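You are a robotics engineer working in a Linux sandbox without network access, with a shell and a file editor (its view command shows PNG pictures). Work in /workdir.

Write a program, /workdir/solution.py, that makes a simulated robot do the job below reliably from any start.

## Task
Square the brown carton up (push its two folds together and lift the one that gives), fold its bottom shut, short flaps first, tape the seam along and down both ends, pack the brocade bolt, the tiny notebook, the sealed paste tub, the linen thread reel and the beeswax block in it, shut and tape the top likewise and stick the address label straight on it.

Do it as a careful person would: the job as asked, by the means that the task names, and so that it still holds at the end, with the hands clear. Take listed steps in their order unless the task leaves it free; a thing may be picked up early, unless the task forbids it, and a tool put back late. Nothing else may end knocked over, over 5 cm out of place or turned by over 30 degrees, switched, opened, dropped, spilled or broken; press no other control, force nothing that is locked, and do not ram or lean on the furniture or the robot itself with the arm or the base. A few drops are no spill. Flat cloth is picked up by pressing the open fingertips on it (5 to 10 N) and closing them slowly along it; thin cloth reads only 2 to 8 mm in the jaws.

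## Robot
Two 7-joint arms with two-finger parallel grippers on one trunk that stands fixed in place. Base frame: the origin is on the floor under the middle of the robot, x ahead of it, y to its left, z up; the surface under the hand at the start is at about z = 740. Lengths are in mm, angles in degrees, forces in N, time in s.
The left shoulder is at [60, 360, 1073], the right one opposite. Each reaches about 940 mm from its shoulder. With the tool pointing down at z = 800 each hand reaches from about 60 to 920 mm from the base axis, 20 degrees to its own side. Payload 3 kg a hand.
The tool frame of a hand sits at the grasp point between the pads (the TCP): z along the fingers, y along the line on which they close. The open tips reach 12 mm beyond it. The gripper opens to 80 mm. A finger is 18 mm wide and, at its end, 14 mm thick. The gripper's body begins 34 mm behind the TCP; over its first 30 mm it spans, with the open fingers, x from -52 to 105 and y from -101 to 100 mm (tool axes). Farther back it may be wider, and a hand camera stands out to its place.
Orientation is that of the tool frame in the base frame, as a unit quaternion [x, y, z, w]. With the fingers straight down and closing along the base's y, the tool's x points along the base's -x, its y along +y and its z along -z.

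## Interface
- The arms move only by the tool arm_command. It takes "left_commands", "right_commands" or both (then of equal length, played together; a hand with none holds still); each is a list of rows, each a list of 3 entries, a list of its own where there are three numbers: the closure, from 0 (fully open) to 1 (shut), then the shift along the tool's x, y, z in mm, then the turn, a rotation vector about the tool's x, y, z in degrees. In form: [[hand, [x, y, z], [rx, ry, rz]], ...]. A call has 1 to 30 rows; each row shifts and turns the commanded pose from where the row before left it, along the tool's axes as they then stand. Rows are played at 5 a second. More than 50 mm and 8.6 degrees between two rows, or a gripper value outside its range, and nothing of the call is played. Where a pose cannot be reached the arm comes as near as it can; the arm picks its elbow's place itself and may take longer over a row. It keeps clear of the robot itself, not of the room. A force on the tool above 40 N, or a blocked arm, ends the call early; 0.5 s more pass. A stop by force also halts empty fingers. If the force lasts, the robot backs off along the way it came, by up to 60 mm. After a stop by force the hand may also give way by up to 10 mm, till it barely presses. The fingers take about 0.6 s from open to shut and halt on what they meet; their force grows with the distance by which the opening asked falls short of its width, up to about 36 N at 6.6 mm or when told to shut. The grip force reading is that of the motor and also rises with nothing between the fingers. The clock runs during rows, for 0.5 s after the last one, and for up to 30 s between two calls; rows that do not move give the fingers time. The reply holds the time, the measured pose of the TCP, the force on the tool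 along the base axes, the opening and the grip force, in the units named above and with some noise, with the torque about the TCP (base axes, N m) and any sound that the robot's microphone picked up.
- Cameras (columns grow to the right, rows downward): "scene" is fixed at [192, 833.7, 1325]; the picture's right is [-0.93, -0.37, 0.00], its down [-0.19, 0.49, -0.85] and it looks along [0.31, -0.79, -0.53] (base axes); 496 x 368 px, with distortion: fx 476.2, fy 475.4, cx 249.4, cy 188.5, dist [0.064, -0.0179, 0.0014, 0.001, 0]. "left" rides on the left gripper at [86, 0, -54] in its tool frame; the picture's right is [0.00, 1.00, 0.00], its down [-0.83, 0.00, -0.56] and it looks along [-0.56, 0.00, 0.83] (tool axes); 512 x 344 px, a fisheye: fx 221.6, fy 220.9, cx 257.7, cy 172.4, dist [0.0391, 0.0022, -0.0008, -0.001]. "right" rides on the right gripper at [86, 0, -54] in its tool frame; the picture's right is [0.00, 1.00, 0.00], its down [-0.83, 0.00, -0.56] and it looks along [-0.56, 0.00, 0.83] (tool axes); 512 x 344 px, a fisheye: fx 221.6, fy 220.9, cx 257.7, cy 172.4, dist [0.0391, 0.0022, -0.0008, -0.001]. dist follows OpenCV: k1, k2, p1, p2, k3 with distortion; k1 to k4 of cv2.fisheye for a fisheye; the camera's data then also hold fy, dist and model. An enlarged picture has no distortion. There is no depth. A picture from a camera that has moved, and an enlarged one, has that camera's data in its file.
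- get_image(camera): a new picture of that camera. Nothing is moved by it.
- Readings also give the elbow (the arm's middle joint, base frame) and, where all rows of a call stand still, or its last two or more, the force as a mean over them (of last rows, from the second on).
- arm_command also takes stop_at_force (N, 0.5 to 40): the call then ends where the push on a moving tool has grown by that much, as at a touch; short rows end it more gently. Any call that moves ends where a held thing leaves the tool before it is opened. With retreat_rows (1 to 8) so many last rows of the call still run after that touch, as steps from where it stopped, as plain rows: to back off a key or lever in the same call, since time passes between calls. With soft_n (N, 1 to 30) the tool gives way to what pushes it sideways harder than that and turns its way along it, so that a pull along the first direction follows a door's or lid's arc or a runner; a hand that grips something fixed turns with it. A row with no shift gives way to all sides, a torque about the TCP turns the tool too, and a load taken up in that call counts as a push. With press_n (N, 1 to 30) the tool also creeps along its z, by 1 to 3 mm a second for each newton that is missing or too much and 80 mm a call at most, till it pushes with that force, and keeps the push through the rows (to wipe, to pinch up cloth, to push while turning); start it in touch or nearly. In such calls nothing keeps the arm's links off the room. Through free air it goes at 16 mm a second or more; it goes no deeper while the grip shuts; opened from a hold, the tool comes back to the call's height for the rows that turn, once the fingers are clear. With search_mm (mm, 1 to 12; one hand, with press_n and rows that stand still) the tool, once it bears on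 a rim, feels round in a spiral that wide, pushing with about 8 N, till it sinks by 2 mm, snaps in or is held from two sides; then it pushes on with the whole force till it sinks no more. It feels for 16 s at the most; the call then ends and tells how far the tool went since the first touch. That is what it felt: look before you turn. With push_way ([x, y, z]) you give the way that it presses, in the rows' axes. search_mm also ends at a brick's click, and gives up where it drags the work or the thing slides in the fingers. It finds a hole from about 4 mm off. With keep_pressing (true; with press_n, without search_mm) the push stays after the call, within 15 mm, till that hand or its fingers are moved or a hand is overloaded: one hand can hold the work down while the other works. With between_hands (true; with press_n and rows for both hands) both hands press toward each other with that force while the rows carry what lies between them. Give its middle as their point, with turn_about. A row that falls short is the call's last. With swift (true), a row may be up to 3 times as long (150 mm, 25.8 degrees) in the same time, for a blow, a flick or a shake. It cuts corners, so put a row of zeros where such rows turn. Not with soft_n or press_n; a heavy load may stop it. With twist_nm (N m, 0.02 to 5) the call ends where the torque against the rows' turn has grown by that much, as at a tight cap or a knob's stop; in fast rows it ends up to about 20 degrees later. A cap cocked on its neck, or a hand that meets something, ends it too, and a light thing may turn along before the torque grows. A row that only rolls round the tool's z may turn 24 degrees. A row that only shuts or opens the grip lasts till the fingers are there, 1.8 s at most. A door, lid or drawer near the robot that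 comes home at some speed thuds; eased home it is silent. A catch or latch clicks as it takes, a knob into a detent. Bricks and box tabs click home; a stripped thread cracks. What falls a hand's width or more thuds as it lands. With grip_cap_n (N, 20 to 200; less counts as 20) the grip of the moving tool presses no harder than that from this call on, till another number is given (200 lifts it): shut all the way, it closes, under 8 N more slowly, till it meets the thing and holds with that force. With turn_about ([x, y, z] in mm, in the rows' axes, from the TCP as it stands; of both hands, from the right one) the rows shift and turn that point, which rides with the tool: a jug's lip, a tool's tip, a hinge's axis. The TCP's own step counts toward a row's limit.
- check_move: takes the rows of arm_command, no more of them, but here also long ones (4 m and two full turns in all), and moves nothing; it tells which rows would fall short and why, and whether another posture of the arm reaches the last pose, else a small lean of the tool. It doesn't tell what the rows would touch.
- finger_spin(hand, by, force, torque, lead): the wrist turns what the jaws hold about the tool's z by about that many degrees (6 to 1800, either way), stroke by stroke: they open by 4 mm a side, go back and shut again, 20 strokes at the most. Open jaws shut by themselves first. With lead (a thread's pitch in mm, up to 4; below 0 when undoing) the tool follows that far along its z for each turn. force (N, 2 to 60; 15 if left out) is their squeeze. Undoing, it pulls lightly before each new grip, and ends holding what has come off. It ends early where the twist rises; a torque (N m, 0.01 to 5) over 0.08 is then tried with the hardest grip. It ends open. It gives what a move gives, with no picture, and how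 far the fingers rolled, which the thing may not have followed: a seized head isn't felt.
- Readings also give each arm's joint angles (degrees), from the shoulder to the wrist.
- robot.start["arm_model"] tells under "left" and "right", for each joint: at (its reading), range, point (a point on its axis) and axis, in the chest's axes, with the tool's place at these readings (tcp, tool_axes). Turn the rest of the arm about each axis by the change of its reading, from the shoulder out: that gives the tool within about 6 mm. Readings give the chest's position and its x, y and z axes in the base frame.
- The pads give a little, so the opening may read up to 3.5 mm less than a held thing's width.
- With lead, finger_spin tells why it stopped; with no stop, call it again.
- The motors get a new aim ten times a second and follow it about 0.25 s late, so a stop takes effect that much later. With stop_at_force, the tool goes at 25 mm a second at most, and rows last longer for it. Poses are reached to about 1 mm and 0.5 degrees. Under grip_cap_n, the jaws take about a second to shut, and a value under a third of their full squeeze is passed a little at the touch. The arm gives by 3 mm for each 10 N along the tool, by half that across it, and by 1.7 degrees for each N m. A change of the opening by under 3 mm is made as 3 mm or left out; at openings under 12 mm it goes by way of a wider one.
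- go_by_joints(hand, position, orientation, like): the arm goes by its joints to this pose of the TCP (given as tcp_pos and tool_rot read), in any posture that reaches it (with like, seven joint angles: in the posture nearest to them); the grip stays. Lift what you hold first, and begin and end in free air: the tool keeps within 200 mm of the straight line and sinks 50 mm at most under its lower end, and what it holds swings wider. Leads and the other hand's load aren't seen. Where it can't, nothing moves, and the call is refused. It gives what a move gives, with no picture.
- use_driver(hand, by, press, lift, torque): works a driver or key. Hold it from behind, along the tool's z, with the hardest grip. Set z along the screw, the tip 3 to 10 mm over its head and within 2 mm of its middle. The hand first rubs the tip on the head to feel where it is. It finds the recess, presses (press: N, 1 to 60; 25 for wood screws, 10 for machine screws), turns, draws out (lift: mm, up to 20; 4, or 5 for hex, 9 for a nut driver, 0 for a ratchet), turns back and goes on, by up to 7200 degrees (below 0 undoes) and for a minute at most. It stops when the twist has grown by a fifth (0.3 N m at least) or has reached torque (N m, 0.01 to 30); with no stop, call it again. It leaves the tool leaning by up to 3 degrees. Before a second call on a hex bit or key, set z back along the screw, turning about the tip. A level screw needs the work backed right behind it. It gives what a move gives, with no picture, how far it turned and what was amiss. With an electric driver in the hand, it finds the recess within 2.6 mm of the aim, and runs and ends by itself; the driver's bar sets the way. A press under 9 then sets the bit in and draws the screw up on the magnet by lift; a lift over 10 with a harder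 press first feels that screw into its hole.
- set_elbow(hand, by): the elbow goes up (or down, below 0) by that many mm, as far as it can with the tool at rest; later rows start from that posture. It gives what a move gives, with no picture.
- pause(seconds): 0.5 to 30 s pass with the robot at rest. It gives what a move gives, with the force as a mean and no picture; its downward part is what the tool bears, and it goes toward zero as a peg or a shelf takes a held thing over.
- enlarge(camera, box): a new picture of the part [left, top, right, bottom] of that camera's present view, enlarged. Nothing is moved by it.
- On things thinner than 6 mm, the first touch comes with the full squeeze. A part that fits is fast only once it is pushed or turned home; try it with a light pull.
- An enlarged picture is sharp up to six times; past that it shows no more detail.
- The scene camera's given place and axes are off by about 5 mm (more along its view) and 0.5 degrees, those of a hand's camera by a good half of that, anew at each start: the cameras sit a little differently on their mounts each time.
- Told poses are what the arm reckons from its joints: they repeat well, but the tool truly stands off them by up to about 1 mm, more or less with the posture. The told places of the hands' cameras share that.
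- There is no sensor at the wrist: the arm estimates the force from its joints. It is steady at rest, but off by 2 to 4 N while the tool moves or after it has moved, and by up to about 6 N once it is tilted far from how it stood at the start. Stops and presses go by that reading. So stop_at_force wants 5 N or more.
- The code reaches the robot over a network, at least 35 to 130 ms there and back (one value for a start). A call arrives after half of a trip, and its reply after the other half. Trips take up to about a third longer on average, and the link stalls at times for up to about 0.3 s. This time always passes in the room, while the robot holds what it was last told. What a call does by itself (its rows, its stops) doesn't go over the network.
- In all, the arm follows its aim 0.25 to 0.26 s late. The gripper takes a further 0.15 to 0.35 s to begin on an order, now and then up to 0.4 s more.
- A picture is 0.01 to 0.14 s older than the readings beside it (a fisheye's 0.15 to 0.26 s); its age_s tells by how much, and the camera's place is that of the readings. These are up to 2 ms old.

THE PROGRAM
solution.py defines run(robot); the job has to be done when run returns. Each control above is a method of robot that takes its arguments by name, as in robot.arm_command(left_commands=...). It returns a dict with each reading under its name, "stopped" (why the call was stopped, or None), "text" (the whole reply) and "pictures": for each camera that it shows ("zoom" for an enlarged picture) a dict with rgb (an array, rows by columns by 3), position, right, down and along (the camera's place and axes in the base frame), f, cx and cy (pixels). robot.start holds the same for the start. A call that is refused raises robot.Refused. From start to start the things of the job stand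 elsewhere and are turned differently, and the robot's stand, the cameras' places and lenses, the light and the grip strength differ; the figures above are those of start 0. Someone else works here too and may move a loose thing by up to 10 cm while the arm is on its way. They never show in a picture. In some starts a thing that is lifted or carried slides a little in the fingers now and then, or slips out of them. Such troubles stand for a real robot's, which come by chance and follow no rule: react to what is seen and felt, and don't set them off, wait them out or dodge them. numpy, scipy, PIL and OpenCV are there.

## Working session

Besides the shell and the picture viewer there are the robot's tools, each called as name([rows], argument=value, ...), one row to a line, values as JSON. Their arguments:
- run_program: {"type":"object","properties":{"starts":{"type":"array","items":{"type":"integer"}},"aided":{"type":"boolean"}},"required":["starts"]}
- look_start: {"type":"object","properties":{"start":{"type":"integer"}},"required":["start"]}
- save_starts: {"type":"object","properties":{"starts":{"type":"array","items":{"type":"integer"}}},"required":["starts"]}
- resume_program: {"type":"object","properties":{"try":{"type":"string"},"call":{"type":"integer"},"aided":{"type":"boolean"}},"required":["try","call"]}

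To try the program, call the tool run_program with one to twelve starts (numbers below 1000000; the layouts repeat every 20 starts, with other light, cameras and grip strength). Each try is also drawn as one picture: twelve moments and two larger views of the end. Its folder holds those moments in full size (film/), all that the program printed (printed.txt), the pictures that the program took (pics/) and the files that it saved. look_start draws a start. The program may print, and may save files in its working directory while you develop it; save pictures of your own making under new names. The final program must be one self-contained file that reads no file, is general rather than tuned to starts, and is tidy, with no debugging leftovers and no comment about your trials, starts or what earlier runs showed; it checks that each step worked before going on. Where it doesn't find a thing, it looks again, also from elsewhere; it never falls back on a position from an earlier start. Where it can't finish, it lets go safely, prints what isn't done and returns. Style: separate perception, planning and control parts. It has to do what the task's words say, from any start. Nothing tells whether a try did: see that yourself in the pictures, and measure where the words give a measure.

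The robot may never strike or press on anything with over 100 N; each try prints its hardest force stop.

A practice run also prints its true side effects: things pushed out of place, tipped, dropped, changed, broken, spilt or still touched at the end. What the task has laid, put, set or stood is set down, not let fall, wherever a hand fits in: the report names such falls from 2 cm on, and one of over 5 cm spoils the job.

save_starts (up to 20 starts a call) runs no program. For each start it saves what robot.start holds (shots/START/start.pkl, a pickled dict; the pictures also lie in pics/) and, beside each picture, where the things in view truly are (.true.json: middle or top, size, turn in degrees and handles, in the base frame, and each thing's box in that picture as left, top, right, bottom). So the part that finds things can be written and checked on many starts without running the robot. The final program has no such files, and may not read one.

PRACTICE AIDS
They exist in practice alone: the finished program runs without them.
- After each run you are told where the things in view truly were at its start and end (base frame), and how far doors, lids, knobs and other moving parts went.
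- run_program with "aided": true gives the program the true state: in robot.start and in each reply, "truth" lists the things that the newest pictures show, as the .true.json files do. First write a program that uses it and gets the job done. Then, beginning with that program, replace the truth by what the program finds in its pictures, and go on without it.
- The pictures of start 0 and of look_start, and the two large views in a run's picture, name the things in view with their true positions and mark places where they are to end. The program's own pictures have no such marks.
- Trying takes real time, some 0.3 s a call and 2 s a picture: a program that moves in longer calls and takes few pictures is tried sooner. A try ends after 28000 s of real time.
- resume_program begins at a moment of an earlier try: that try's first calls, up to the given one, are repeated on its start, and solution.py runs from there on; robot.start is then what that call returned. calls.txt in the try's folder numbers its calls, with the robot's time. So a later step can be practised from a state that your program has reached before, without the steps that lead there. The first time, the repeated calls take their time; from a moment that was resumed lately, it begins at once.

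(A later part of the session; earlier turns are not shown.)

View /tmp/m.png

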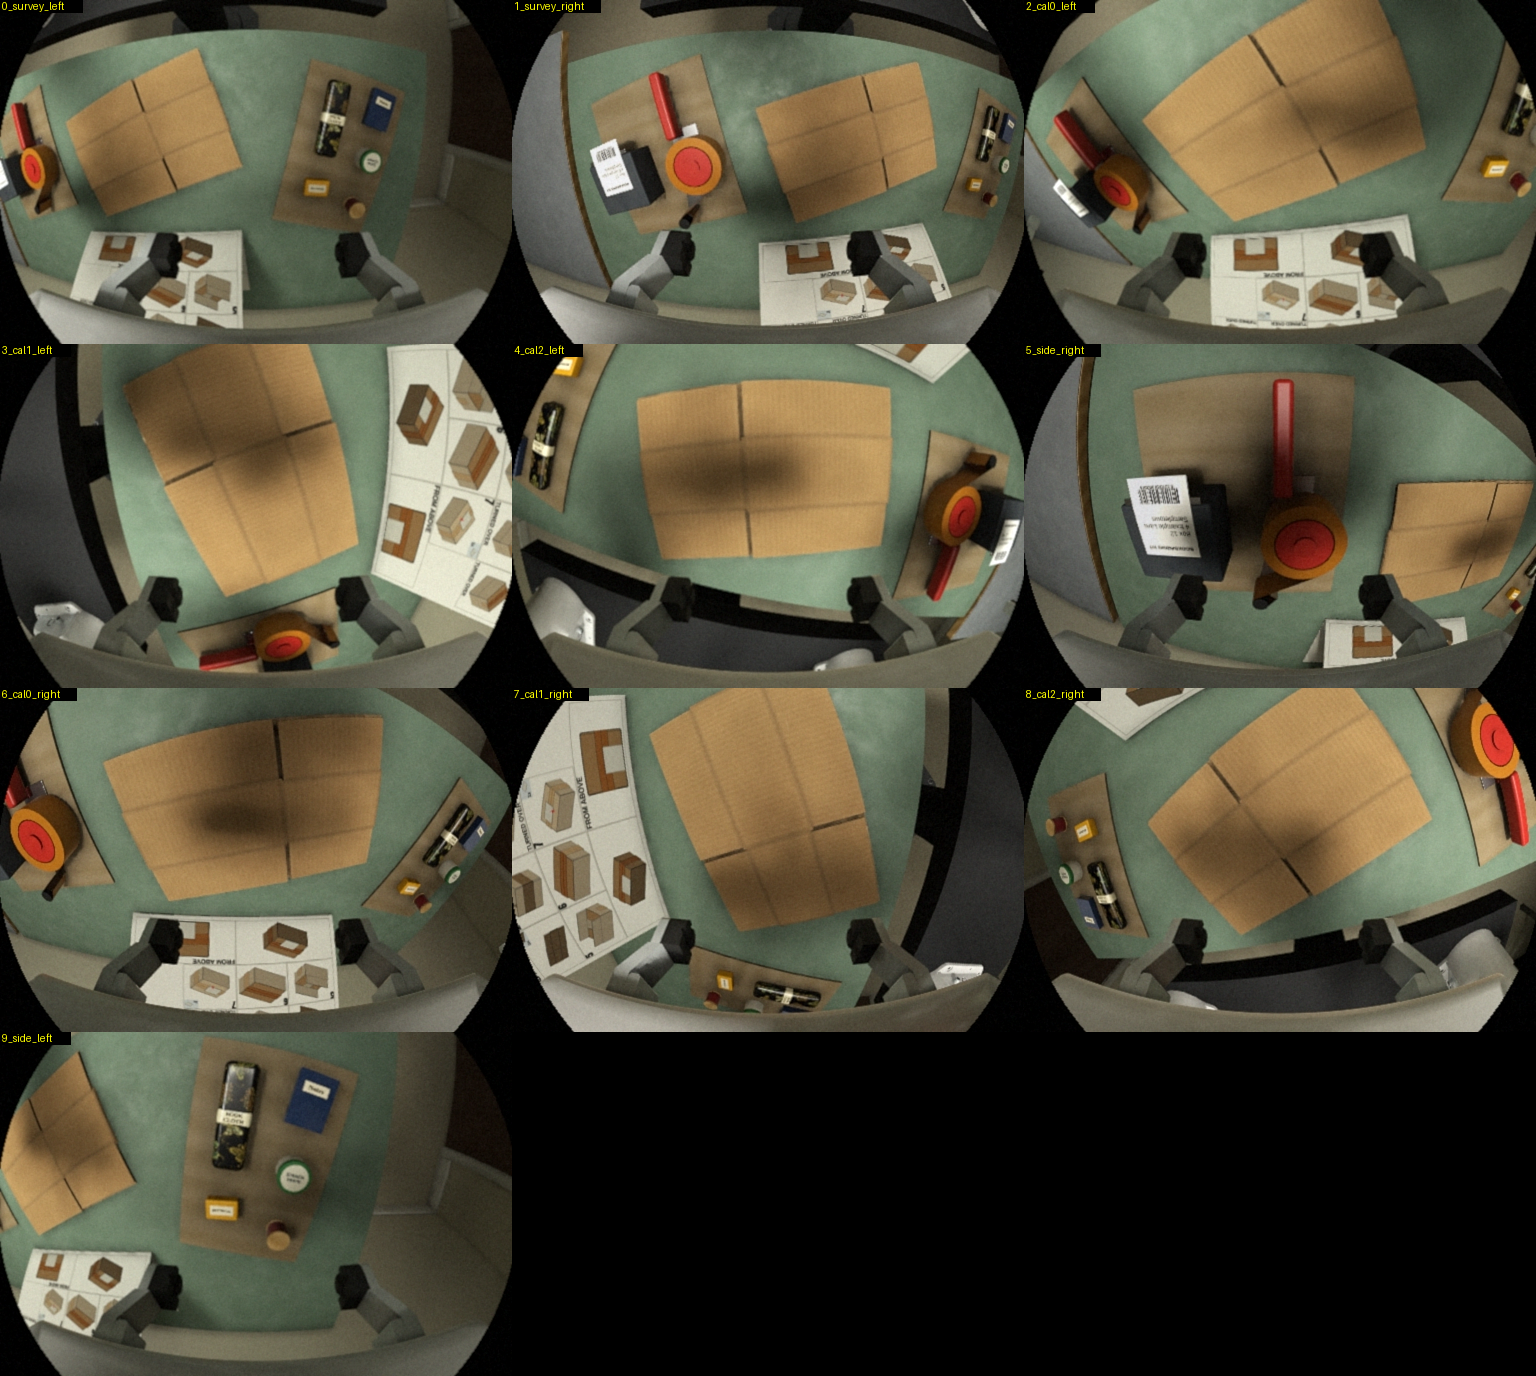

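run_program(starts=[100,101,102,104,105,106,109,112,114,116,117,119], aided=true)

```text
start 100: the program ran to its end; ended at 28 s after 19 calls; force stops 0; side effects: none; picture: runs/051_start100/film.png
truly, at the start (base frame, mm): brown carton middle [465.0, 8.0, 742.0], turned -73.0 degrees; brocade bolt middle [570.0, 407.0, 758.0], turned -61.0 degrees; brown carton inside top [422.0, -4.0, 818.0], turned -73.0 degrees; tiny notebook middle [654.0, 343.0, 755.0], turned -67.0 degrees; sealed paste tub middle [560.0, 295.0, 765.0], turned -63.0 degrees; linen thread reel middle [470.0, 242.0, 765.0], turned -63.0 degrees; beeswax block middle [448.0, 338.0, 756.0], turned -55.0 degrees; address label middle [503.0, -558.0, 821.0], turned -89.0 degrees; goods board middle [533.0, 337.0, 743.0], turned -63.0 degrees; brown carton back wall middle [508.0, -135.0, 751.0], turned to 178.0 degrees (shut 90.0, open 0.0); brown carton back top flap middle [593.0, -110.0, 751.0], turned to 0.0 degrees (shut 90.0, open 0.0); brown carton back bottom flap middle [423.0, -161.0, 751.0], turned to 0.0 degrees (shut 90.0, open 0.0); brown carton front top flap middle [550.0, 34.0, 742.0], turned to 0.0 degrees (shut 90.0, open 0.0); brown carton left wall middle [455.0, 42.0, 748.0], turned to 2.0 degrees (shut 90.0, open 0.0); brown carton left top flap middle [536.0, 67.0, 748.0], turned to 0.0 degrees (shut 90.0, open 0.0); brown carton front bottom flap middle [380.0, -17.0, 742.0], turned to 0.0 degrees (shut 90.0, open 0.0)
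truly, at the end (base frame, mm): brown carton middle [465.0, 8.0, 742.0], turned -73.0 degrees; brocade bolt middle [570.0, 407.0, 758.0], turned -61.0 degrees; brown carton inside top [422.0, -4.0, 818.0], turned -73.0 degrees; tiny notebook middle [654.0, 343.0, 755.0], turned -67.0 degrees; sealed paste tub middle [560.0, 295.0, 765.0], turned -63.0 degrees; linen thread reel middle [470.0, 242.0, 765.0], turned -63.0 degrees; beeswax block middle [448.0, 338.0, 756.0], turned -55.0 degrees; address label middle [503.0, -558.0, 821.0], turned -89.0 degrees; brown carton back bottom flap middle [423.0, -161.0, 751.0], turned to 0.0 degrees (shut 90.0, open 0.0); brown carton back wall middle [508.0, -135.0, 751.0], turned to 178.0 degrees (shut 90.0, open 0.0); goods board middle [533.0, 337.0, 743.0], turned -63.0 degrees; brown carton back top flap middle [593.0, -110.0, 751.0], turned to 0.0 degrees (shut 90.0, open 0.0); red tape gun middle [510.0, -405.0, 775.0], turned 1.0 degrees; brown carton front bottom flap middle [380.0, -17.0, 742.0], turned to 0.0 degrees (shut 90.0, open 0.0); brown carton left bottom flap middle [373.0, 18.0, 748.0], turned to 0.0 degrees (shut 90.0, open 0.0); brown carton left wall middle [455.0, 42.0, 748.0], turned to 2.0 degrees (shut 90.0, open 0.0)
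truly, parts that move: brown carton back wall turns from 90 (shut) to 0 (open) degrees: 178 at the start, 178 to 178 on the way, 178 at the end; brown carton back top flap turns from 90 (shut) to 0 (open) degrees: 0 at the start, 0 to 0 on the way, 0 at the end; brown carton back bottom flap turns from 90 (shut) to 0 (open) degrees: 0 at the start, 0 to 0 on the way, 0 at the end; brown carton front top flap turns from 90 (shut) to 0 (open) degrees: 0 at the start, 0 to 0 on the way, 0 at the end; brown carton left wall turns from 90 (shut) to 0 (open) degrees: 2 at the start, 2 to 2 on the way, 2 at the end; brown carton left top flap turns from 90 (shut) to 0 (open) degrees: 0 at the start, 0 to 0 on the way, 0 at the end; brown carton front bottom flap turns from 90 (shut) to 0 (open) degrees: 0 at the start, 0 to 0 on the way, 0 at the end; brown carton left bottom flap turns from 90 (shut) to 0 (open) degrees: 0 at the start, 0 to 0 on the way, 0 at the end
real 55 s, began at 2325

start 101: the program ran to its end; ended at 28 s after 19 calls; force stops 0; side effects: none; picture: runs/051_start101/film.png
truly, at the start (base frame, mm): brown carton middle [636.0, 65.0, 742.0], turned -69.0 degrees; brocade bolt middle [642.0, 474.0, 758.0], turned 0.0 degrees; brown carton inside top [595.0, 49.0, 818.0], turned -69.0 degrees; tiny notebook middle [739.0, 515.0, 755.0], turned -6.0 degrees; sealed paste tub middle [735.0, 410.0, 765.0], turned -2.0 degrees; linen thread reel middle [735.0, 305.0, 765.0], turned -2.0 degrees; beeswax block middle [641.0, 334.0, 756.0], turned 6.0 degrees; address label middle [620.0, -453.0, 821.0], turned -90.0 degrees; brown carton back bottom flap middle [608.0, -106.0, 751.0], turned to 0.0 degrees (shut 90.0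, open 0.0); brown carton front bottom flap middle [553.0, 33.0, 742.0], turned to 0.0 degrees (shut 90.0, open 0.0); brown carton left bottom flap middle [544.0, 67.0, 748.0], turned to 0.0 degrees (shut 90.0, open 0.0); brown carton right bottom flap middle [624.0, -138.0, 744.0], turned to -0.0 degrees (shut 90.0, open 0.0); goods board middle [684.0, 407.0, 743.0], turned -2.0 degrees; brown carton back wall middle [690.0, -74.0, 751.0], turned to 178.0 degrees (shut 90.0, open 0.0); brown carton left wall middle [624.0, 98.0, 748.0], turned to 2.0 degrees (shut 90.0, open 0.0); red tape gun middle [631.0, -300.0, 775.0], turned 0.0 degrees
truly, at the end (base frame, mm): brown carton middle [636.0, 65.0, 742.0], turned -69.0 degrees; brocade bolt middle [642.0, 474.0, 758.0], turned 0.0 degrees; brown carton inside top [595.0, 49.0, 818.0], turned -69.0 degrees; tiny notebook middle [739.0, 515.0, 755.0], turned -6.0 degrees; sealed paste tub middle [735.0, 410.0, 765.0], turned -2.0 degrees; linen thread reel middle [735.0, 305.0, 765.0], turned -2.0 degrees; beeswax block middle [641.0, 334.0, 756.0], turned 6.0 degrees; address label middle [620.0, -453.0, 821.0], turned -90.0 degrees; brown carton back bottom flap middle [608.0, -106.0, 751.0], turned to 0.0 degrees (shut 90.0, open 0.0); brown carton right bottom flap middle [624.0, -138.0, 744.0], turned to -0.0 degrees (shut 90.0, open 0.0); brown carton back wall middle [690.0, -74.0, 751.0], turned to 178.0 degrees (shut 90.0, open 0.0); red tape gun middle [631.0, -300.0, 775.0], turned 0.0 degrees; goods board middle [684.0, 407.0, 743.0], turned -2.0 degrees; brown carton back top flap middle [773.0, -42.0, 751.0], turned to 0.0 degrees (shut 90.0, open 0.0); brown carton right top flap middle [782.0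, -76.0, 744.0], turned to -0.0 degrees (shut 90.0, open 0.0); brown carton front bottom flap middle [553.0, 33.0, 742.0], turned to 0.0 degrees (shut 90.0, open 0.0)
truly, parts that move: brown carton back bottom flap turns from 90 (shut) to 0 (open) degrees: 0 at the start, 0 to 0 on the way, 0 at the end; brown carton front bottom flap turns from 90 (shut) to 0 (open) degrees: 0 at the start, 0 to 0 on the way, 0 at the end; brown carton left bottom flap turns from 90 (shut) to 0 (open) degrees: 0 at the start, 0 to 0 on the way, 0 at the end; brown carton right bottom flap turns from 90 (shut) to 0 (open) degrees: -0 at the start, -0 to -0 on the way, -0 at the end; brown carton back wall turns from 90 (shut) to 0 (open) degrees: 178 at the start, 178 to 178 on the way, 178 at the end; brown carton left wall turns from 90 (shut) to 0 (open) degrees: 2 at the start, 2 to 2 on the way, 2 at the end; brown carton left top flap turns from 90 (shut) to 0 (open) degrees: 0 at the start, 0 to 0 on the way, 0 at the end; brown carton front top flap turns from 90 (shut) to 0 (open) degrees: 0 at the start, 0 to 0 on the way, 0 at the end
real 60 s, began at 2383

start 102: the program ran to its end; ended at 32 s after 19 calls; force stops 0; side effects: none; picture: runs/051_start102/film.png
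truly, at the start (base frame, mm): brown carton middle [487.0, 177.0, 742.0], turned -93.0 degrees; brocade bolt middle [665.0, 402.0, 758.0], turned 104.0 degrees; brown carton inside top [443.0, 179.0, 818.0], turned -93.0 degrees; tiny notebook middle [600.0, 485.0, 755.0], turned 98.0 degrees; sealed paste tub middle [703.0, 507.0, 765.0], turned 102.0 degrees; linen thread reel middle [804.0, 535.0, 765.0], turned 102.0 degrees; beeswax block middle [800.0, 437.0, 756.0], turned 110.0 degrees; address label middle [558.0, -369.0, 821.0], turned -95.0 degrees; brown carton back top flap middle [569.0, 23.0, 751.0], turned to 0.0 degrees (shut 90.0, open 0.0); brown carton right top flap middle [563.0, -12.0, 744.0], turned to -0.0 degrees (shut 90.0, open 0.0); carton leaflet middle [881.0, 38.0, 873.0], turned -88.0 degrees; brown carton back wall middle [480.0, 27.0, 751.0], turned to 178.0 degrees (shut 90.0, open 0.0); brown carton right wall middle [478.0, -8.0, 744.0], turned to 2.0 degrees (shut 90.0, open 0.0); red tape gun middle [582.0, -217.0, 775.0], turned -5.0 degrees; brown carton front top flap middle [576.0, 172.0, 742.0], turned to 0.0 degrees (shut 90.0, open 0.0); brown carton left top flap middle [574.0, 208.0, 748.0], turned to 0.0 degrees (shut 90.0, open 0.0)
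truly, at the end (base frame, mm): brown carton middle [487.0, 177.0, 742.0], turned -93.0 degrees; brocade bolt middle [665.0, 402.0, 758.0], turned 104.0 degrees; brown carton inside top [443.0, 179.0, 818.0], turned -93.0 degrees; tiny notebook middle [600.0, 485.0, 755.0], turned 98.0 degrees; sealed paste tub middle [703.0, 507.0, 765.0], turned 102.0 degrees; linen thread reel middle [804.0, 535.0, 765.0], turned 102.0 degrees; beeswax block middle [800.0, 437.0, 756.0], turned 110.0 degrees; address label middle [558.0, -369.0, 821.0], turned -95.0 degrees; brown carton right wall middle [478.0, -8.0, 744.0], turned to 2.0 degrees (shut 90.0, open 0.0); brown carton back wall middle [480.0, 27.0, 751.0], turned to 178.0 degrees (shut 90.0, open 0.0); brown carton right bottom flap middle [393.0, -4.0, 744.0], turned to -0.0 degrees (shut 90.0, open 0.0); brown carton back bottom flap middle [391.0, 31.0, 751.0], turned to 0.0 degrees (shut 90.0, open 0.0); goods board middle [718.0, 460.0, 743.0], turned 102.0 degrees; brown carton right top flap middle [563.0, -12.0, 744.0], turned to -0.0 degrees (shut 90.0, open 0.0); brown carton back top flap middle [569.0, 23.0, 751.0], turned to 0.0 degrees (shut 90.0, open 0.0); red tape gun middle [582.0, -217.0, 775.0], turned -5.0 degrees
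truly, parts that move: brown carton back top flap turns from 90 (shut) to 0 (open) degrees: 0 at the start, 0 to 0 on the way, 0 at the end; brown carton right top flap turns from 90 (shut) to 0 (open) degrees: -0 at the start, -0 to -0 on the way, -0 at the end; brown carton back wall turns from 90 (shut) to 0 (open) degrees: 178 at the start, 178 to 178 on the way, 178 at the end; brown carton right wall turns from 90 (shut) to 0 (open) degrees: 2 at the start, 2 to 2 on the way, 2 at the end; brown carton front top flap turns from 90 (shut) to 0 (open) degrees: 0 at the start, 0 to 0 on the way, 0 at the end; brown carton left top flap turns from 90 (shut) to 0 (open) degrees: 0 at the start, 0 to 0 on the way, 0 at the end; brown carton left wall turns from 90 (shut) to 0 (open) degrees: 2 at the start, 2 to 2 on the way, 2 at the end; brown carton left bottom flap turns from 90 (shut) to 0 (open) degrees: 0 at the start, 0 to 0 on the way, 0 at the end
real 61 s, began at 2384

start 104: the program ran to its end; ended at 29 s after 19 calls; force stops 0; side effects: none; picture: runs/051_start104/film.png
truly, at the start (base frame, mm): brown carton middle [466.0, -34.0, 742.0], turned -89.0 degrees; brocade bolt middle [571.0, 343.0, 758.0], turned -56.0 degrees; brown carton inside top [421.0, -35.0, 818.0], turned -89.0 degrees; tiny notebook middle [660.0, 286.0, 755.0], turned -62.0 degrees; sealed paste tub middle [571.0, 230.0, 765.0], turned -58.0 degrees; linen thread reel middle [485.0, 170.0, 765.0], turned -58.0 degrees; beeswax block middle [455.0, 264.0, 756.0], turned -50.0 degrees; address label middle [543.0, -523.0, 821.0], turned -89.0 degrees; brown carton back top flap middle [558.0, -183.0, 751.0], turned to 0.0 degrees (shut 90.0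, open 0.0); brown carton back wall middle [469.0, -184.0, 751.0], turned to 178.0 degrees (shut 90.0, open 0.0); red tape gun middle [551.0, -369.0, 775.0], turned 1.0 degrees; brown carton front top flap middle [555.0, -33.0, 742.0], turned to 0.0 degrees (shut 90.0, open 0.0); brown carton left top flap middle [550.0, 2.0, 748.0], turned to 0.0 degrees (shut 90.0, open 0.0); brown carton back bottom flap middle [380.0, -186.0, 751.0], turned to 0.0 degrees (shut 90.0, open 0.0); brown carton right bottom flap middle [384.0, -221.0, 744.0], turned to -0.0 degrees (shut 90.0, open 0.0); brown carton left wall middle [465.0, 1.0, 748.0], turned to 2.0 degrees (shut 90.0, open 0.0)
truly, at the end (base frame, mm): brown carton middle [466.0, -34.0, 742.0], turned -89.0 degrees; brocade bolt middle [571.0, 343.0, 758.0], turned -56.0 degrees; brown carton inside top [421.0, -35.0, 818.0], turned -89.0 degrees; tiny notebook middle [660.0, 286.0, 755.0], turned -62.0 degrees; sealed paste tub middle [571.0, 230.0, 765.0], turned -58.0 degrees; linen thread reel middle [485.0, 170.0, 765.0], turned -58.0 degrees; beeswax block middle [455.0, 264.0, 756.0], turned -50.0 degrees; address label middle [543.0, -523.0, 821.0], turned -89.0 degrees; brown carton back wall middle [469.0, -184.0, 751.0], turned to 178.0 degrees (shut 90.0, open 0.0); brown carton right bottom flap middle [384.0, -221.0, 744.0], turned to -0.0 degrees (shut 90.0, open 0.0); brown carton back bottom flap middle [380.0, -186.0, 751.0], turned to 0.0 degrees (shut 90.0, open 0.0); goods board middle [540.0, 270.0, 743.0], turned -58.0 degrees; brown carton back top flap middle [558.0, -183.0, 751.0], turned to 0.0 degrees (shut 90.0, open 0.0); red tape gun middle [551.0, -369.0, 775.0], turned 1.0 degrees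; brown carton front bottom flap middle [377.0, -36.0, 742.0], turned to 0.0 degrees (shut 90.0, open 0.0); taping board middle [553.0, -444.0, 743.0], turned -89.0 degrees
truly, parts that move: brown carton back top flap turns from 90 (shut) to 0 (open) degrees: 0 at the start, 0 to 0 on the way, 0 at the end; brown carton back wall turns from 90 (shut) to 0 (open) degrees: 178 at the start, 178 to 178 on the way, 178 at the end; brown carton front top flap turns from 90 (shut) to 0 (open) degrees: 0 at the start, 0 to 0 on the way, 0 at the end; brown carton left top flap turns from 90 (shut) to 0 (open) degrees: 0 at the start, 0 to 0 on the way, 0 at the end; brown carton back bottom flap turns from 90 (shut) to 0 (open) degrees: 0 at the start, 0 to 0 on the way, 0 at the end; brown carton right bottom flap turns from 90 (shut) to 0 (open) degrees: -0 at the start, -0 to -0 on the way, -0 at the end; brown carton left wall turns from 90 (shut) to 0 (open) degrees: 2 at the start, 2 to 2 on the way, 2 at the end; brown carton front bottom flap turns from 90 (shut) to 0 (open) degrees: 0 at the start, 0 to 0 on the way, 0 at the end
real 57 s, began at 2325

start 105: the program ran to its end; ended at 30 s after 19 calls; force stops 0; side effects: none; picture: runs/051_start105/film.png
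truly, at the start (base frame, mm): brown carton middle [608.0, 148.0, 742.0], turned -60.0 degrees; brocade bolt middle [766.0, 500.0, 758.0], turned -74.0 degrees; brown carton inside top [569.0, 126.0, 818.0], turned -60.0 degrees; tiny notebook middle [833.0, 419.0, 755.0], turned -80.0 degrees; sealed paste tub middle [731.0, 394.0, 765.0], turned -76.0 degrees; linen thread reel middle [630.0, 364.0, 765.0], turned -76.0 degrees; beeswax block middle [632.0, 462.0, 756.0], turned -68.0 degrees; address label middle [648.0, -397.0, 821.0], turned -78.0 degrees; brown carton back wall middle [683.0, 18.0, 751.0], turned to 178.0 degrees (shut 90.0, open 0.0); brown carton right wall middle [701.0, -12.0, 744.0], turned to 2.0 degrees (shut 90.0, open 0.0); brown carton back bottom flap middle [606.0, -26.0, 751.0], turned to 0.0 degrees (shut 90.0, open 0.0); brown carton right bottom flap middle [627.0, -55.0, 744.0], turned to -0.0 degrees (shut 90.0, open 0.0); brown carton back top flap middle [760.0, 63.0, 751.0], turned to 0.0 degrees (shut 90.0, open 0.0); brown carton right top flap middle [774.0, 30.0, 744.0], turned to -0.0 degrees (shut 90.0, open 0.0); red tape gun middle [625.0, -245.0, 775.0], turned 12.0 degrees; brown carton front bottom flap middle [531.0, 104.0, 742.0], turned to 0.0 degrees (shut 90.0, open 0.0)
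truly, at the end (base frame, mm): brown carton middle [608.0, 148.0, 742.0], turned -60.0 degrees; brocade bolt middle [766.0, 500.0, 758.0], turned -74.0 degrees; brown carton inside top [569.0, 126.0, 818.0], turned -60.0 degrees; tiny notebook middle [833.0, 419.0, 755.0], turned -80.0 degrees; sealed paste tub middle [731.0, 394.0, 765.0], turned -76.0 degrees; linen thread reel middle [630.0, 364.0, 765.0], turned -76.0 degrees; beeswax block middle [632.0, 462.0, 756.0], turned -68.0 degrees; address label middle [648.0, -397.0, 821.0], turned -78.0 degrees; brown carton back bottom flap middle [606.0, -26.0, 751.0], turned to 0.0 degrees (shut 90.0, open 0.0); brown carton right bottom flap middle [627.0, -55.0, 744.0], turned to -0.0 degrees (shut 90.0, open 0.0); brown carton back wall middle [683.0, 18.0, 751.0], turned to 178.0 degrees (shut 90.0, open 0.0); goods board middle [714.0, 441.0, 743.0], turned -76.0 degrees; brown carton right wall middle [701.0, -12.0, 744.0], turned to 2.0 degrees (shut 90.0, open 0.0); red tape gun middle [625.0, -245.0, 775.0], turned 12.0 degrees; brown carton front bottom flap middle [531.0, 104.0, 742.0], turned to 0.0 degrees (shut 90.0, open 0.0); brown carton back top flap middle [760.0, 63.0, 751.0], turned to 0.0 degrees (shut 90.0, open 0.0)
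truly, parts that move: brown carton back wall turns from 90 (shut) to 0 (open) degrees: 178 at the start, 178 to 178 on the way, 178 at the end; brown carton right wall turns from 90 (shut) to 0 (open) degrees: 2 at the start, 2 to 2 on the way, 2 at the end; brown carton back bottom flap turns from 90 (shut) to 0 (open) degrees: 0 at the start, 0 to 0 on the way, 0 at the end; brown carton right bottom flap turns from 90 (shut) to 0 (open) degrees: -0 at the start, -0 to -0 on the way, -0 at the end; brown carton back top flap turns from 90 (shut) to 0 (open) degrees: 0 at the start, 0 to 0 on the way, 0 at the end; brown carton right top flap turns from 90 (shut) to 0 (open) degrees: -0 at the start, -0 to -0 on the way, -0 at the end; brown carton front bottom flap turns from 90 (shut) to 0 (open) degrees: 0 at the start, 0 to 0 on the way, 0 at the end; brown carton left bottom flap turns from 90 (shut) to 0 (open) degrees: 0 at the start, 0 to 0 on the way, 0 at the end
real 59 s, began at 2387

start 106: the program ran to its end; ended at 29 s after 19 calls; force stops 0; side effects: none; picture: runs/051_start106/film.png
truly, at the start (base frame, mm): brown carton middle [559.0, 60.0, 742.0], turned -101.0 degrees; brocade bolt middle [574.0, 503.0, 758.0], turned -19.0 degrees; brown carton inside top [515.0, 68.0, 818.0], turned -101.0 degrees; tiny notebook middle [679.0, 510.0, 755.0], turned -25.0 degrees; sealed paste tub middle [641.0, 412.0, 765.0], turned -21.0 degrees; linen thread reel middle [608.0, 313.0, 765.0], turned -21.0 degrees; beeswax block middle [528.0, 370.0, 756.0], turned -13.0 degrees; address label middle [536.0, -442.0, 821.0], turned -88.0 degrees; brown carton back wall middle [531.0, -87.0, 751.0], turned to 178.0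 degrees (shut 90.0, open 0.0); brown carton back top flap middle [619.0, -104.0, 751.0], turned to 0.0 degrees (shut 90.0, open 0.0); brown carton left wall middle [565.0, 94.0, 748.0], turned to 2.0 degrees (shut 90.0, open 0.0); brown carton back bottom flap middle [444.0, -71.0, 751.0], turned to 0.0 degrees (shut 90.0, open 0.0); brown carton front top flap middle [646.0, 44.0, 742.0], turned to 0.0 degrees (shut 90.0, open 0.0); brown carton left top flap middle [649.0, 79.0, 748.0], turned to 0.0 degrees (shut 90.0, open 0.0); brown carton front bottom flap middle [471.0, 76.0, 742.0], turned to 0.0 degrees (shut 90.0, open 0.0); brown carton left bottom flap middle [482.0, 110.0, 748.0], turned to 0.0 degrees (shut 90.0, open 0.0)
truly, at the end (base frame, mm): brown carton middle [559.0, 60.0, 742.0], turned -101.0 degrees; brocade bolt middle [574.0, 503.0, 758.0], turned -19.0 degrees; brown carton inside top [515.0, 68.0, 818.0], turned -101.0 degrees; tiny notebook middle [679.0, 510.0, 755.0], turned -25.0 degrees; sealed paste tub middle [641.0, 412.0, 765.0], turned -21.0 degrees; linen thread reel middle [608.0, 313.0, 765.0], turned -21.0 degrees; beeswax block middle [528.0, 370.0, 756.0], turned -13.0 degrees; address label middle [536.0, -442.0, 821.0], turned -88.0 degrees; brown carton back wall middle [531.0, -87.0, 751.0], turned to 178.0 degrees (shut 90.0, open 0.0); red tape gun middle [540.0, -289.0, 775.0], turned 2.0 degrees; brown carton back bottom flap middle [444.0, -71.0, 751.0], turned to 0.0 degrees (shut 90.0, open 0.0); goods board middle [593.0, 426.0, 743.0], turned -21.0 degrees; brown carton back top flap middle [619.0, -104.0, 751.0], turned to 0.0 degrees (shut 90.0, open 0.0); taping board middle [545.0, -364.0, 743.0],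 turned -88.0 degrees; brown carton front bottom flap middle [471.0, 76.0, 742.0], turned to 0.0 degrees (shut 90.0, open 0.0); brown carton front top flap middle [646.0, 44.0, 742.0], turned to 0.0 degrees (shut 90.0, open 0.0)
truly, parts that move: brown carton back wall turns from 90 (shut) to 0 (open) degrees: 178 at the start, 178 to 178 on the way, 178 at the end; brown carton back top flap turns from 90 (shut) to 0 (open) degrees: 0 at the start, 0 to 0 on the way, 0 at the end; brown carton left wall turns from 90 (shut) to 0 (open) degrees: 2 at the start, 2 to 2 on the way, 2 at the end; brown carton back bottom flap turns from 90 (shut) to 0 (open) degrees: 0 at the start, 0 to 0 on the way, 0 at the end; brown carton front top flap turns from 90 (shut) to 0 (open) degrees: 0 at the start, 0 to 0 on the way, 0 at the end; brown carton left top flap turns from 90 (shut) to 0 (open) degrees: 0 at the start, 0 to 0 on the way, 0 at the end; brown carton front bottom flap turns from 90 (shut) to 0 (open) degrees: 0 at the start, 0 to 0 on the way, 0 at the end; brown carton left bottom flap turns from 90 (shut) to 0 (open) degrees: 0 at the start, 0 to 0 on the way, 0 at the end
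real 63 s, began at 2353

start 109: the program ran to its end; ended at 30 s after 19 calls; force stops 0; side effects: none; picture: runs/051_start109/film.png
truly, at the start (base frame, mm): brown carton middle [670.0, 23.0, 742.0], turned -83.0 degrees; brocade bolt middle [714.0, 277.0, 758.0], turned 146.0 degrees; brown carton inside top [626.0, 17.0, 818.0], turned -83.0 degrees; tiny notebook middle [610.0, 296.0, 755.0], turned 140.0 degrees; sealed paste tub middle [672.0, 381.0, 765.0], turned 144.0 degrees; linen thread reel middle [729.0, 469.0, 765.0], turned 144.0 degrees; beeswax block middle [792.0, 394.0, 756.0], turned 152.0 degrees; address label middle [748.0, -477.0, 821.0], turned -93.0 degrees; brown carton back bottom flap middle [601.0, -137.0, 751.0], turned to 0.0 degrees (shut 90.0, open 0.0); brown carton back wall middle [689.0, -126.0, 751.0], turned to 178.0 degrees (shut 90.0, open 0.0); brown carton back top flap middle [777.0, -115.0, 751.0], turned to 0.0 degrees (shut 90.0, open 0.0); brown carton front bottom flap middle [582.0, 12.0, 742.0], turned to 0.0 degrees (shut 90.0, open 0.0); goods board middle [715.0, 356.0, 743.0], turned 144.0 degrees; red tape gun middle [767.0, -324.0, 775.0], turned -3.0 degrees; brown carton left bottom flap middle [582.0, 47.0, 748.0], turned to 0.0 degrees (shut 90.0, open 0.0); brown carton left wall middle [666.0, 58.0, 748.0], turned to 2.0 degrees (shut 90.0, open 0.0)
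truly, at the end (base frame, mm): brown carton middle [670.0, 23.0, 742.0], turned -83.0 degrees; brocade bolt middle [714.0, 277.0, 758.0], turned 146.0 degrees; brown carton inside top [626.0, 17.0, 818.0], turned -83.0 degrees; tiny notebook middle [610.0, 296.0, 755.0], turned 140.0 degrees; sealed paste tub middle [672.0, 381.0, 765.0], turned 144.0 degrees; linen thread reel middle [729.0, 469.0, 765.0], turned 144.0 degrees; beeswax block middle [792.0, 394.0, 756.0], turned 152.0 degrees; address label middle [748.0, -477.0, 821.0], turned -93.0 degrees; brown carton back bottom flap middle [601.0, -137.0, 751.0], turned to 0.0 degrees (shut 90.0, open 0.0); brown carton back wall middle [689.0, -126.0, 751.0], turned to 178.0 degrees (shut 90.0, open 0.0); goods board middle [715.0, 356.0, 743.0], turned 144.0 degrees; brown carton back top flap middle [777.0, -115.0, 751.0], turned to 0.0 degrees (shut 90.0, open 0.0); red tape gun middle [767.0, -324.0, 775.0], turned -3.0 degrees; brown carton front bottom flap middle [582.0, 12.0, 742.0], turned to 0.0 degrees (shut 90.0, open 0.0); brown carton left bottom flap middle [582.0, 47.0, 748.0], turned to 0.0 degrees (shut 90.0, open 0.0); taping board middle [764.0, -400.0, 743.0], turned -93.0 degrees
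truly, parts that move: brown carton back bottom flap turns from 90 (shut) to 0 (open) degrees: 0 at the start, 0 to 0 on the way, 0 at the end; brown carton back wall turns from 90 (shut) to 0 (open) degrees: 178 at the start, 178 to 178 on the way, 178 at the end; brown carton back top flap turns from 90 (shut) to 0 (open) degrees: 0 at the start, 0 to 0 on the way, 0 at the end; brown carton front bottom flap turns from 90 (shut) to 0 (open) degrees: 0 at the start, 0 to 0 on the way, 0 at the end; brown carton left bottom flap turns from 90 (shut) to 0 (open) degrees: 0 at the start, 0 to 0 on the way, 0 at the end; brown carton left wall turns from 90 (shut) to 0 (open) degrees: 2 at the start, 2 to 2 on the way, 2 at the end; brown carton left top flap turns from 90 (shut) to 0 (open) degrees: 0 at the start, 0 to 0 on the way, 0 at the end; brown carton right wall turns from 90 (shut) to 0 (open) degrees: 2 at the start, 2 to 2 on the way, 2 at the end
real 64 s, began at 2351

start 112: the program ran to its end; ended at 29 s after 19 calls; force stops 0; side effects: none; picture: runs/051_start112/film.png
truly, at the start (base frame, mm): brown carton middle [484.0, 31.0, 742.0], turned -99.0 degrees; brocade bolt middle [643.0, 298.0, 758.0], turned -169.0 degrees; brown carton inside top [440.0, 38.0, 818.0], turned -99.0 degrees; tiny notebook middle [556.0, 239.0, 755.0], turned -175.0 degrees; sealed paste tub middle [540.0, 343.0, 765.0], turned -171.0 degrees; linen thread reel middle [520.0, 446.0, 765.0], turned -171.0 degrees; beeswax block middle [617.0, 435.0, 756.0], turned -163.0 degrees; address label middle [465.0, -479.0, 821.0], turned -96.0 degrees; carton leaflet middle [808.0, -121.0, 873.0], turned -95.0 degrees; brown carton back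 top flap middle [548.0, -131.0, 751.0], turned to 0.0 degrees (shut 90.0, open 0.0); goods board middle [589.0, 355.0, 743.0], turned -171.0 degrees; brown carton back wall middle [460.0, -117.0, 751.0], turned to 178.0 degrees (shut 90.0, open 0.0); brown carton front top flap middle [572.0, 17.0, 742.0], turned to 0.0 degrees (shut 90.0, open 0.0); brown carton right wall middle [455.0, -152.0, 744.0], turned to 2.0 degrees (shut 90.0, open 0.0); brown carton left top flap middle [573.0, 52.0, 748.0], turned to 0.0 degrees (shut 90.0, open 0.0); red tape gun middle [490.0, -327.0, 775.0], turned -6.0 degrees
truly, at the end (base frame, mm): brown carton middle [484.0, 31.0, 742.0], turned -99.0 degrees; brocade bolt middle [643.0, 298.0, 758.0], turned -169.0 degrees; brown carton inside top [440.0, 38.0, 818.0], turned -99.0 degrees; tiny notebook middle [556.0, 239.0, 755.0], turned -175.0 degrees; sealed paste tub middle [540.0, 343.0, 765.0], turned -171.0 degrees; linen thread reel middle [520.0, 446.0, 765.0], turned -171.0 degrees; beeswax block middle [617.0, 435.0, 756.0], turned -163.0 degrees; address label middle [465.0, -479.0, 821.0], turned -96.0 degrees; brown carton right wall middle [455.0, -152.0, 744.0], turned to 2.0 degrees (shut 90.0, open 0.0); brown carton back wall middle [460.0, -117.0, 751.0], turned to 178.0 degrees (shut 90.0, open 0.0); brown carton right bottom flap middle [371.0, -138.0, 744.0], turned to -0.0 degrees (shut 90.0, open 0.0); brown carton back bottom flap middle [373.0, -103.0, 751.0], turned to 0.0 degrees (shut 90.0, open 0.0); goods board middle [589.0, 355.0, 743.0], turned -171.0 degrees; brown carton back top flap middle [548.0, -131.0, 751.0], turned to 0.0 degrees (shut 90.0, open 0.0); red tape gun middle [490.0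, -327.0, 775.0], turned -6.0 degrees; taping board middle [484.0, -402.0, 743.0], turned -96.0 degrees
truly, parts that move: brown carton back top flap turns from 90 (shut) to 0 (open) degrees: 0 at the start, 0 to 0 on the way, 0 at the end; brown carton back wall turns from 90 (shut) to 0 (open) degrees: 178 at the start, 178 to 178 on the way, 178 at the end; brown carton front top flap turns from 90 (shut) to 0 (open) degrees: 0 at the start, 0 to 0 on the way, 0 at the end; brown carton right wall turns from 90 (shut) to 0 (open) degrees: 2 at the start, 2 to 2 on the way, 2 at the end; brown carton left top flap turns from 90 (shut) to 0 (open) degrees: 0 at the start, 0 to 0 on the way, 0 at the end; brown carton right bottom flap turns from 90 (shut) to 0 (open) degrees: -0 at the start, -0 to -0 on the way, -0 at the end; brown carton back bottom flap turns from 90 (shut) to 0 (open) degrees: 0 at the start, 0 to 0 on the way, 0 at the end; brown carton left bottom flap turns from 90 (shut) to 0 (open) degrees: 0 at the start, 0 to 0 on the way, 0 at the end
real 57 s, began at 2326

start 114: the program ran to its end; ended at 28 s after 19 calls; force stops 0; side effects: none; picture: runs/051_start114/film.png
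truly, at the start (base frame, mm): brown carton middle [612.0, 36.0, 742.0], turned -122.0 degrees; brocade bolt middle [586.0, 439.0, 758.0], turned -9.0 degrees; brown carton inside top [575.0, 60.0, 818.0], turned -122.0 degrees; tiny notebook middle [688.0, 465.0, 755.0], turned -15.0 degrees; sealed paste tub middle [667.0, 362.0, 765.0], turned -11.0 degrees; linen thread reel middle [651.0, 258.0, 765.0], turned -11.0 degrees; beeswax block middle [563.0, 301.0, 756.0], turned -3.0 degrees; address label middle [632.0, -477.0, 821.0], turned -87.0 degrees; brown carton back wall middle [532.0, -91.0, 751.0], turned to 178.0 degrees (shut 90.0, open 0.0); brown carton back bottom flap middle [457.0, -43.0, 751.0], turned to 0.0 degrees (shut 90.0, open 0.0); brown carton back top flap middle [607.0, -138.0, 751.0], turned to 0.0 degrees (shut 90.0, open 0.0); brown carton right bottom flap middle [441.0, -75.0, 744.0], turned to -0.0 degrees (shut 90.0, open 0.0); brown carton front bottom flap middle [537.0, 83.0, 742.0], turned to 0.0 degrees (shut 90.0, open 0.0); brown carton front top flap middle [687.0, -12.0, 742.0], turned to 0.0 degrees (shut 90.0, open 0.0); brown carton left wall middle [631.0, 65.0, 748.0], turned to 2.0 degrees (shut 90.0, open 0.0); brown carton left bottom flap middle [559.0, 111.0, 748.0], turned to 0.0 degrees (shut 90.0, open 0.0)
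truly, at the end (base frame, mm): brown carton middle [612.0, 36.0, 742.0], turned -122.0 degrees; brocade bolt middle [586.0, 439.0, 758.0], turned -9.0 degrees; brown carton inside top [575.0, 60.0, 818.0], turned -122.0 degrees; tiny notebook middle [688.0, 465.0, 755.0], turned -15.0 degrees; sealed paste tub middle [667.0, 362.0, 765.0], turned -11.0 degrees; linen thread reel middle [651.0, 258.0, 765.0], turned -11.0 degrees; beeswax block middle [563.0, 301.0, 756.0], turned -3.0 degrees; address label middle [632.0, -477.0, 821.0], turned -87.0 degrees; brown carton back wall middle [532.0, -91.0, 751.0], turned to 178.0 degrees (shut 90.0, open 0.0); brown carton back top flap middle [607.0, -138.0, 751.0], turned to 0.0 degrees (shut 90.0, open 0.0); goods board middle [617.0, 367.0, 743.0], turned -11.0 degrees; brown carton right bottom flap middle [441.0, -75.0, 744.0], turned to -0.0 degrees (shut 90.0, open 0.0); brown carton back bottom flap middle [457.0, -43.0, 751.0], turned to 0.0 degrees (shut 90.0, open 0.0); red tape gun middle [634.0, -323.0, 775.0], turned 3.0 degrees; brown carton front top flap middle [687.0, -12.0, 742.0], turned to 0.0 degrees (shut 90.0, open 0.0); brown carton left top flap middle [703.0, 20.0, 748.0], turned to 0.0 degrees (shut 90.0, open 0.0)
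truly, parts that move: brown carton back wall turns from 90 (shut) to 0 (open) degrees: 178 at the start, 178 to 178 on the way, 178 at the end; brown carton back bottom flap turns from 90 (shut) to 0 (open) degrees: 0 at the start, 0 to 0 on the way, 0 at the end; brown carton back top flap turns from 90 (shut) to 0 (open) degrees: 0 at the start, 0 to 0 on the way, 0 at the end; brown carton right bottom flap turns from 90 (shut) to 0 (open) degrees: -0 at the start, -0 to -0 on the way, -0 at the end; brown carton front bottom flap turns from 90 (shut) to 0 (open) degrees: 0 at the start, 0 to 0 on the way, 0 at the end; brown carton front top flap turns from 90 (shut) to 0 (open) degrees: 0 at the start, 0 to 0 on the way, 0 at the end; brown carton left wall turns from 90 (shut) to 0 (open) degrees: 2 at the start, 2 to 2 on the way, 2 at the end; brown carton left bottom flap turns from 90 (shut) to 0 (open) degrees: 0 at the start, 0 to 0 on the way, 0 at the end
real 54 s, began at 2384

start 116: the program ran to its end; ended at 29 s after 19 calls; force stops 0; side effects: none; picture: runs/051_start116/film.png
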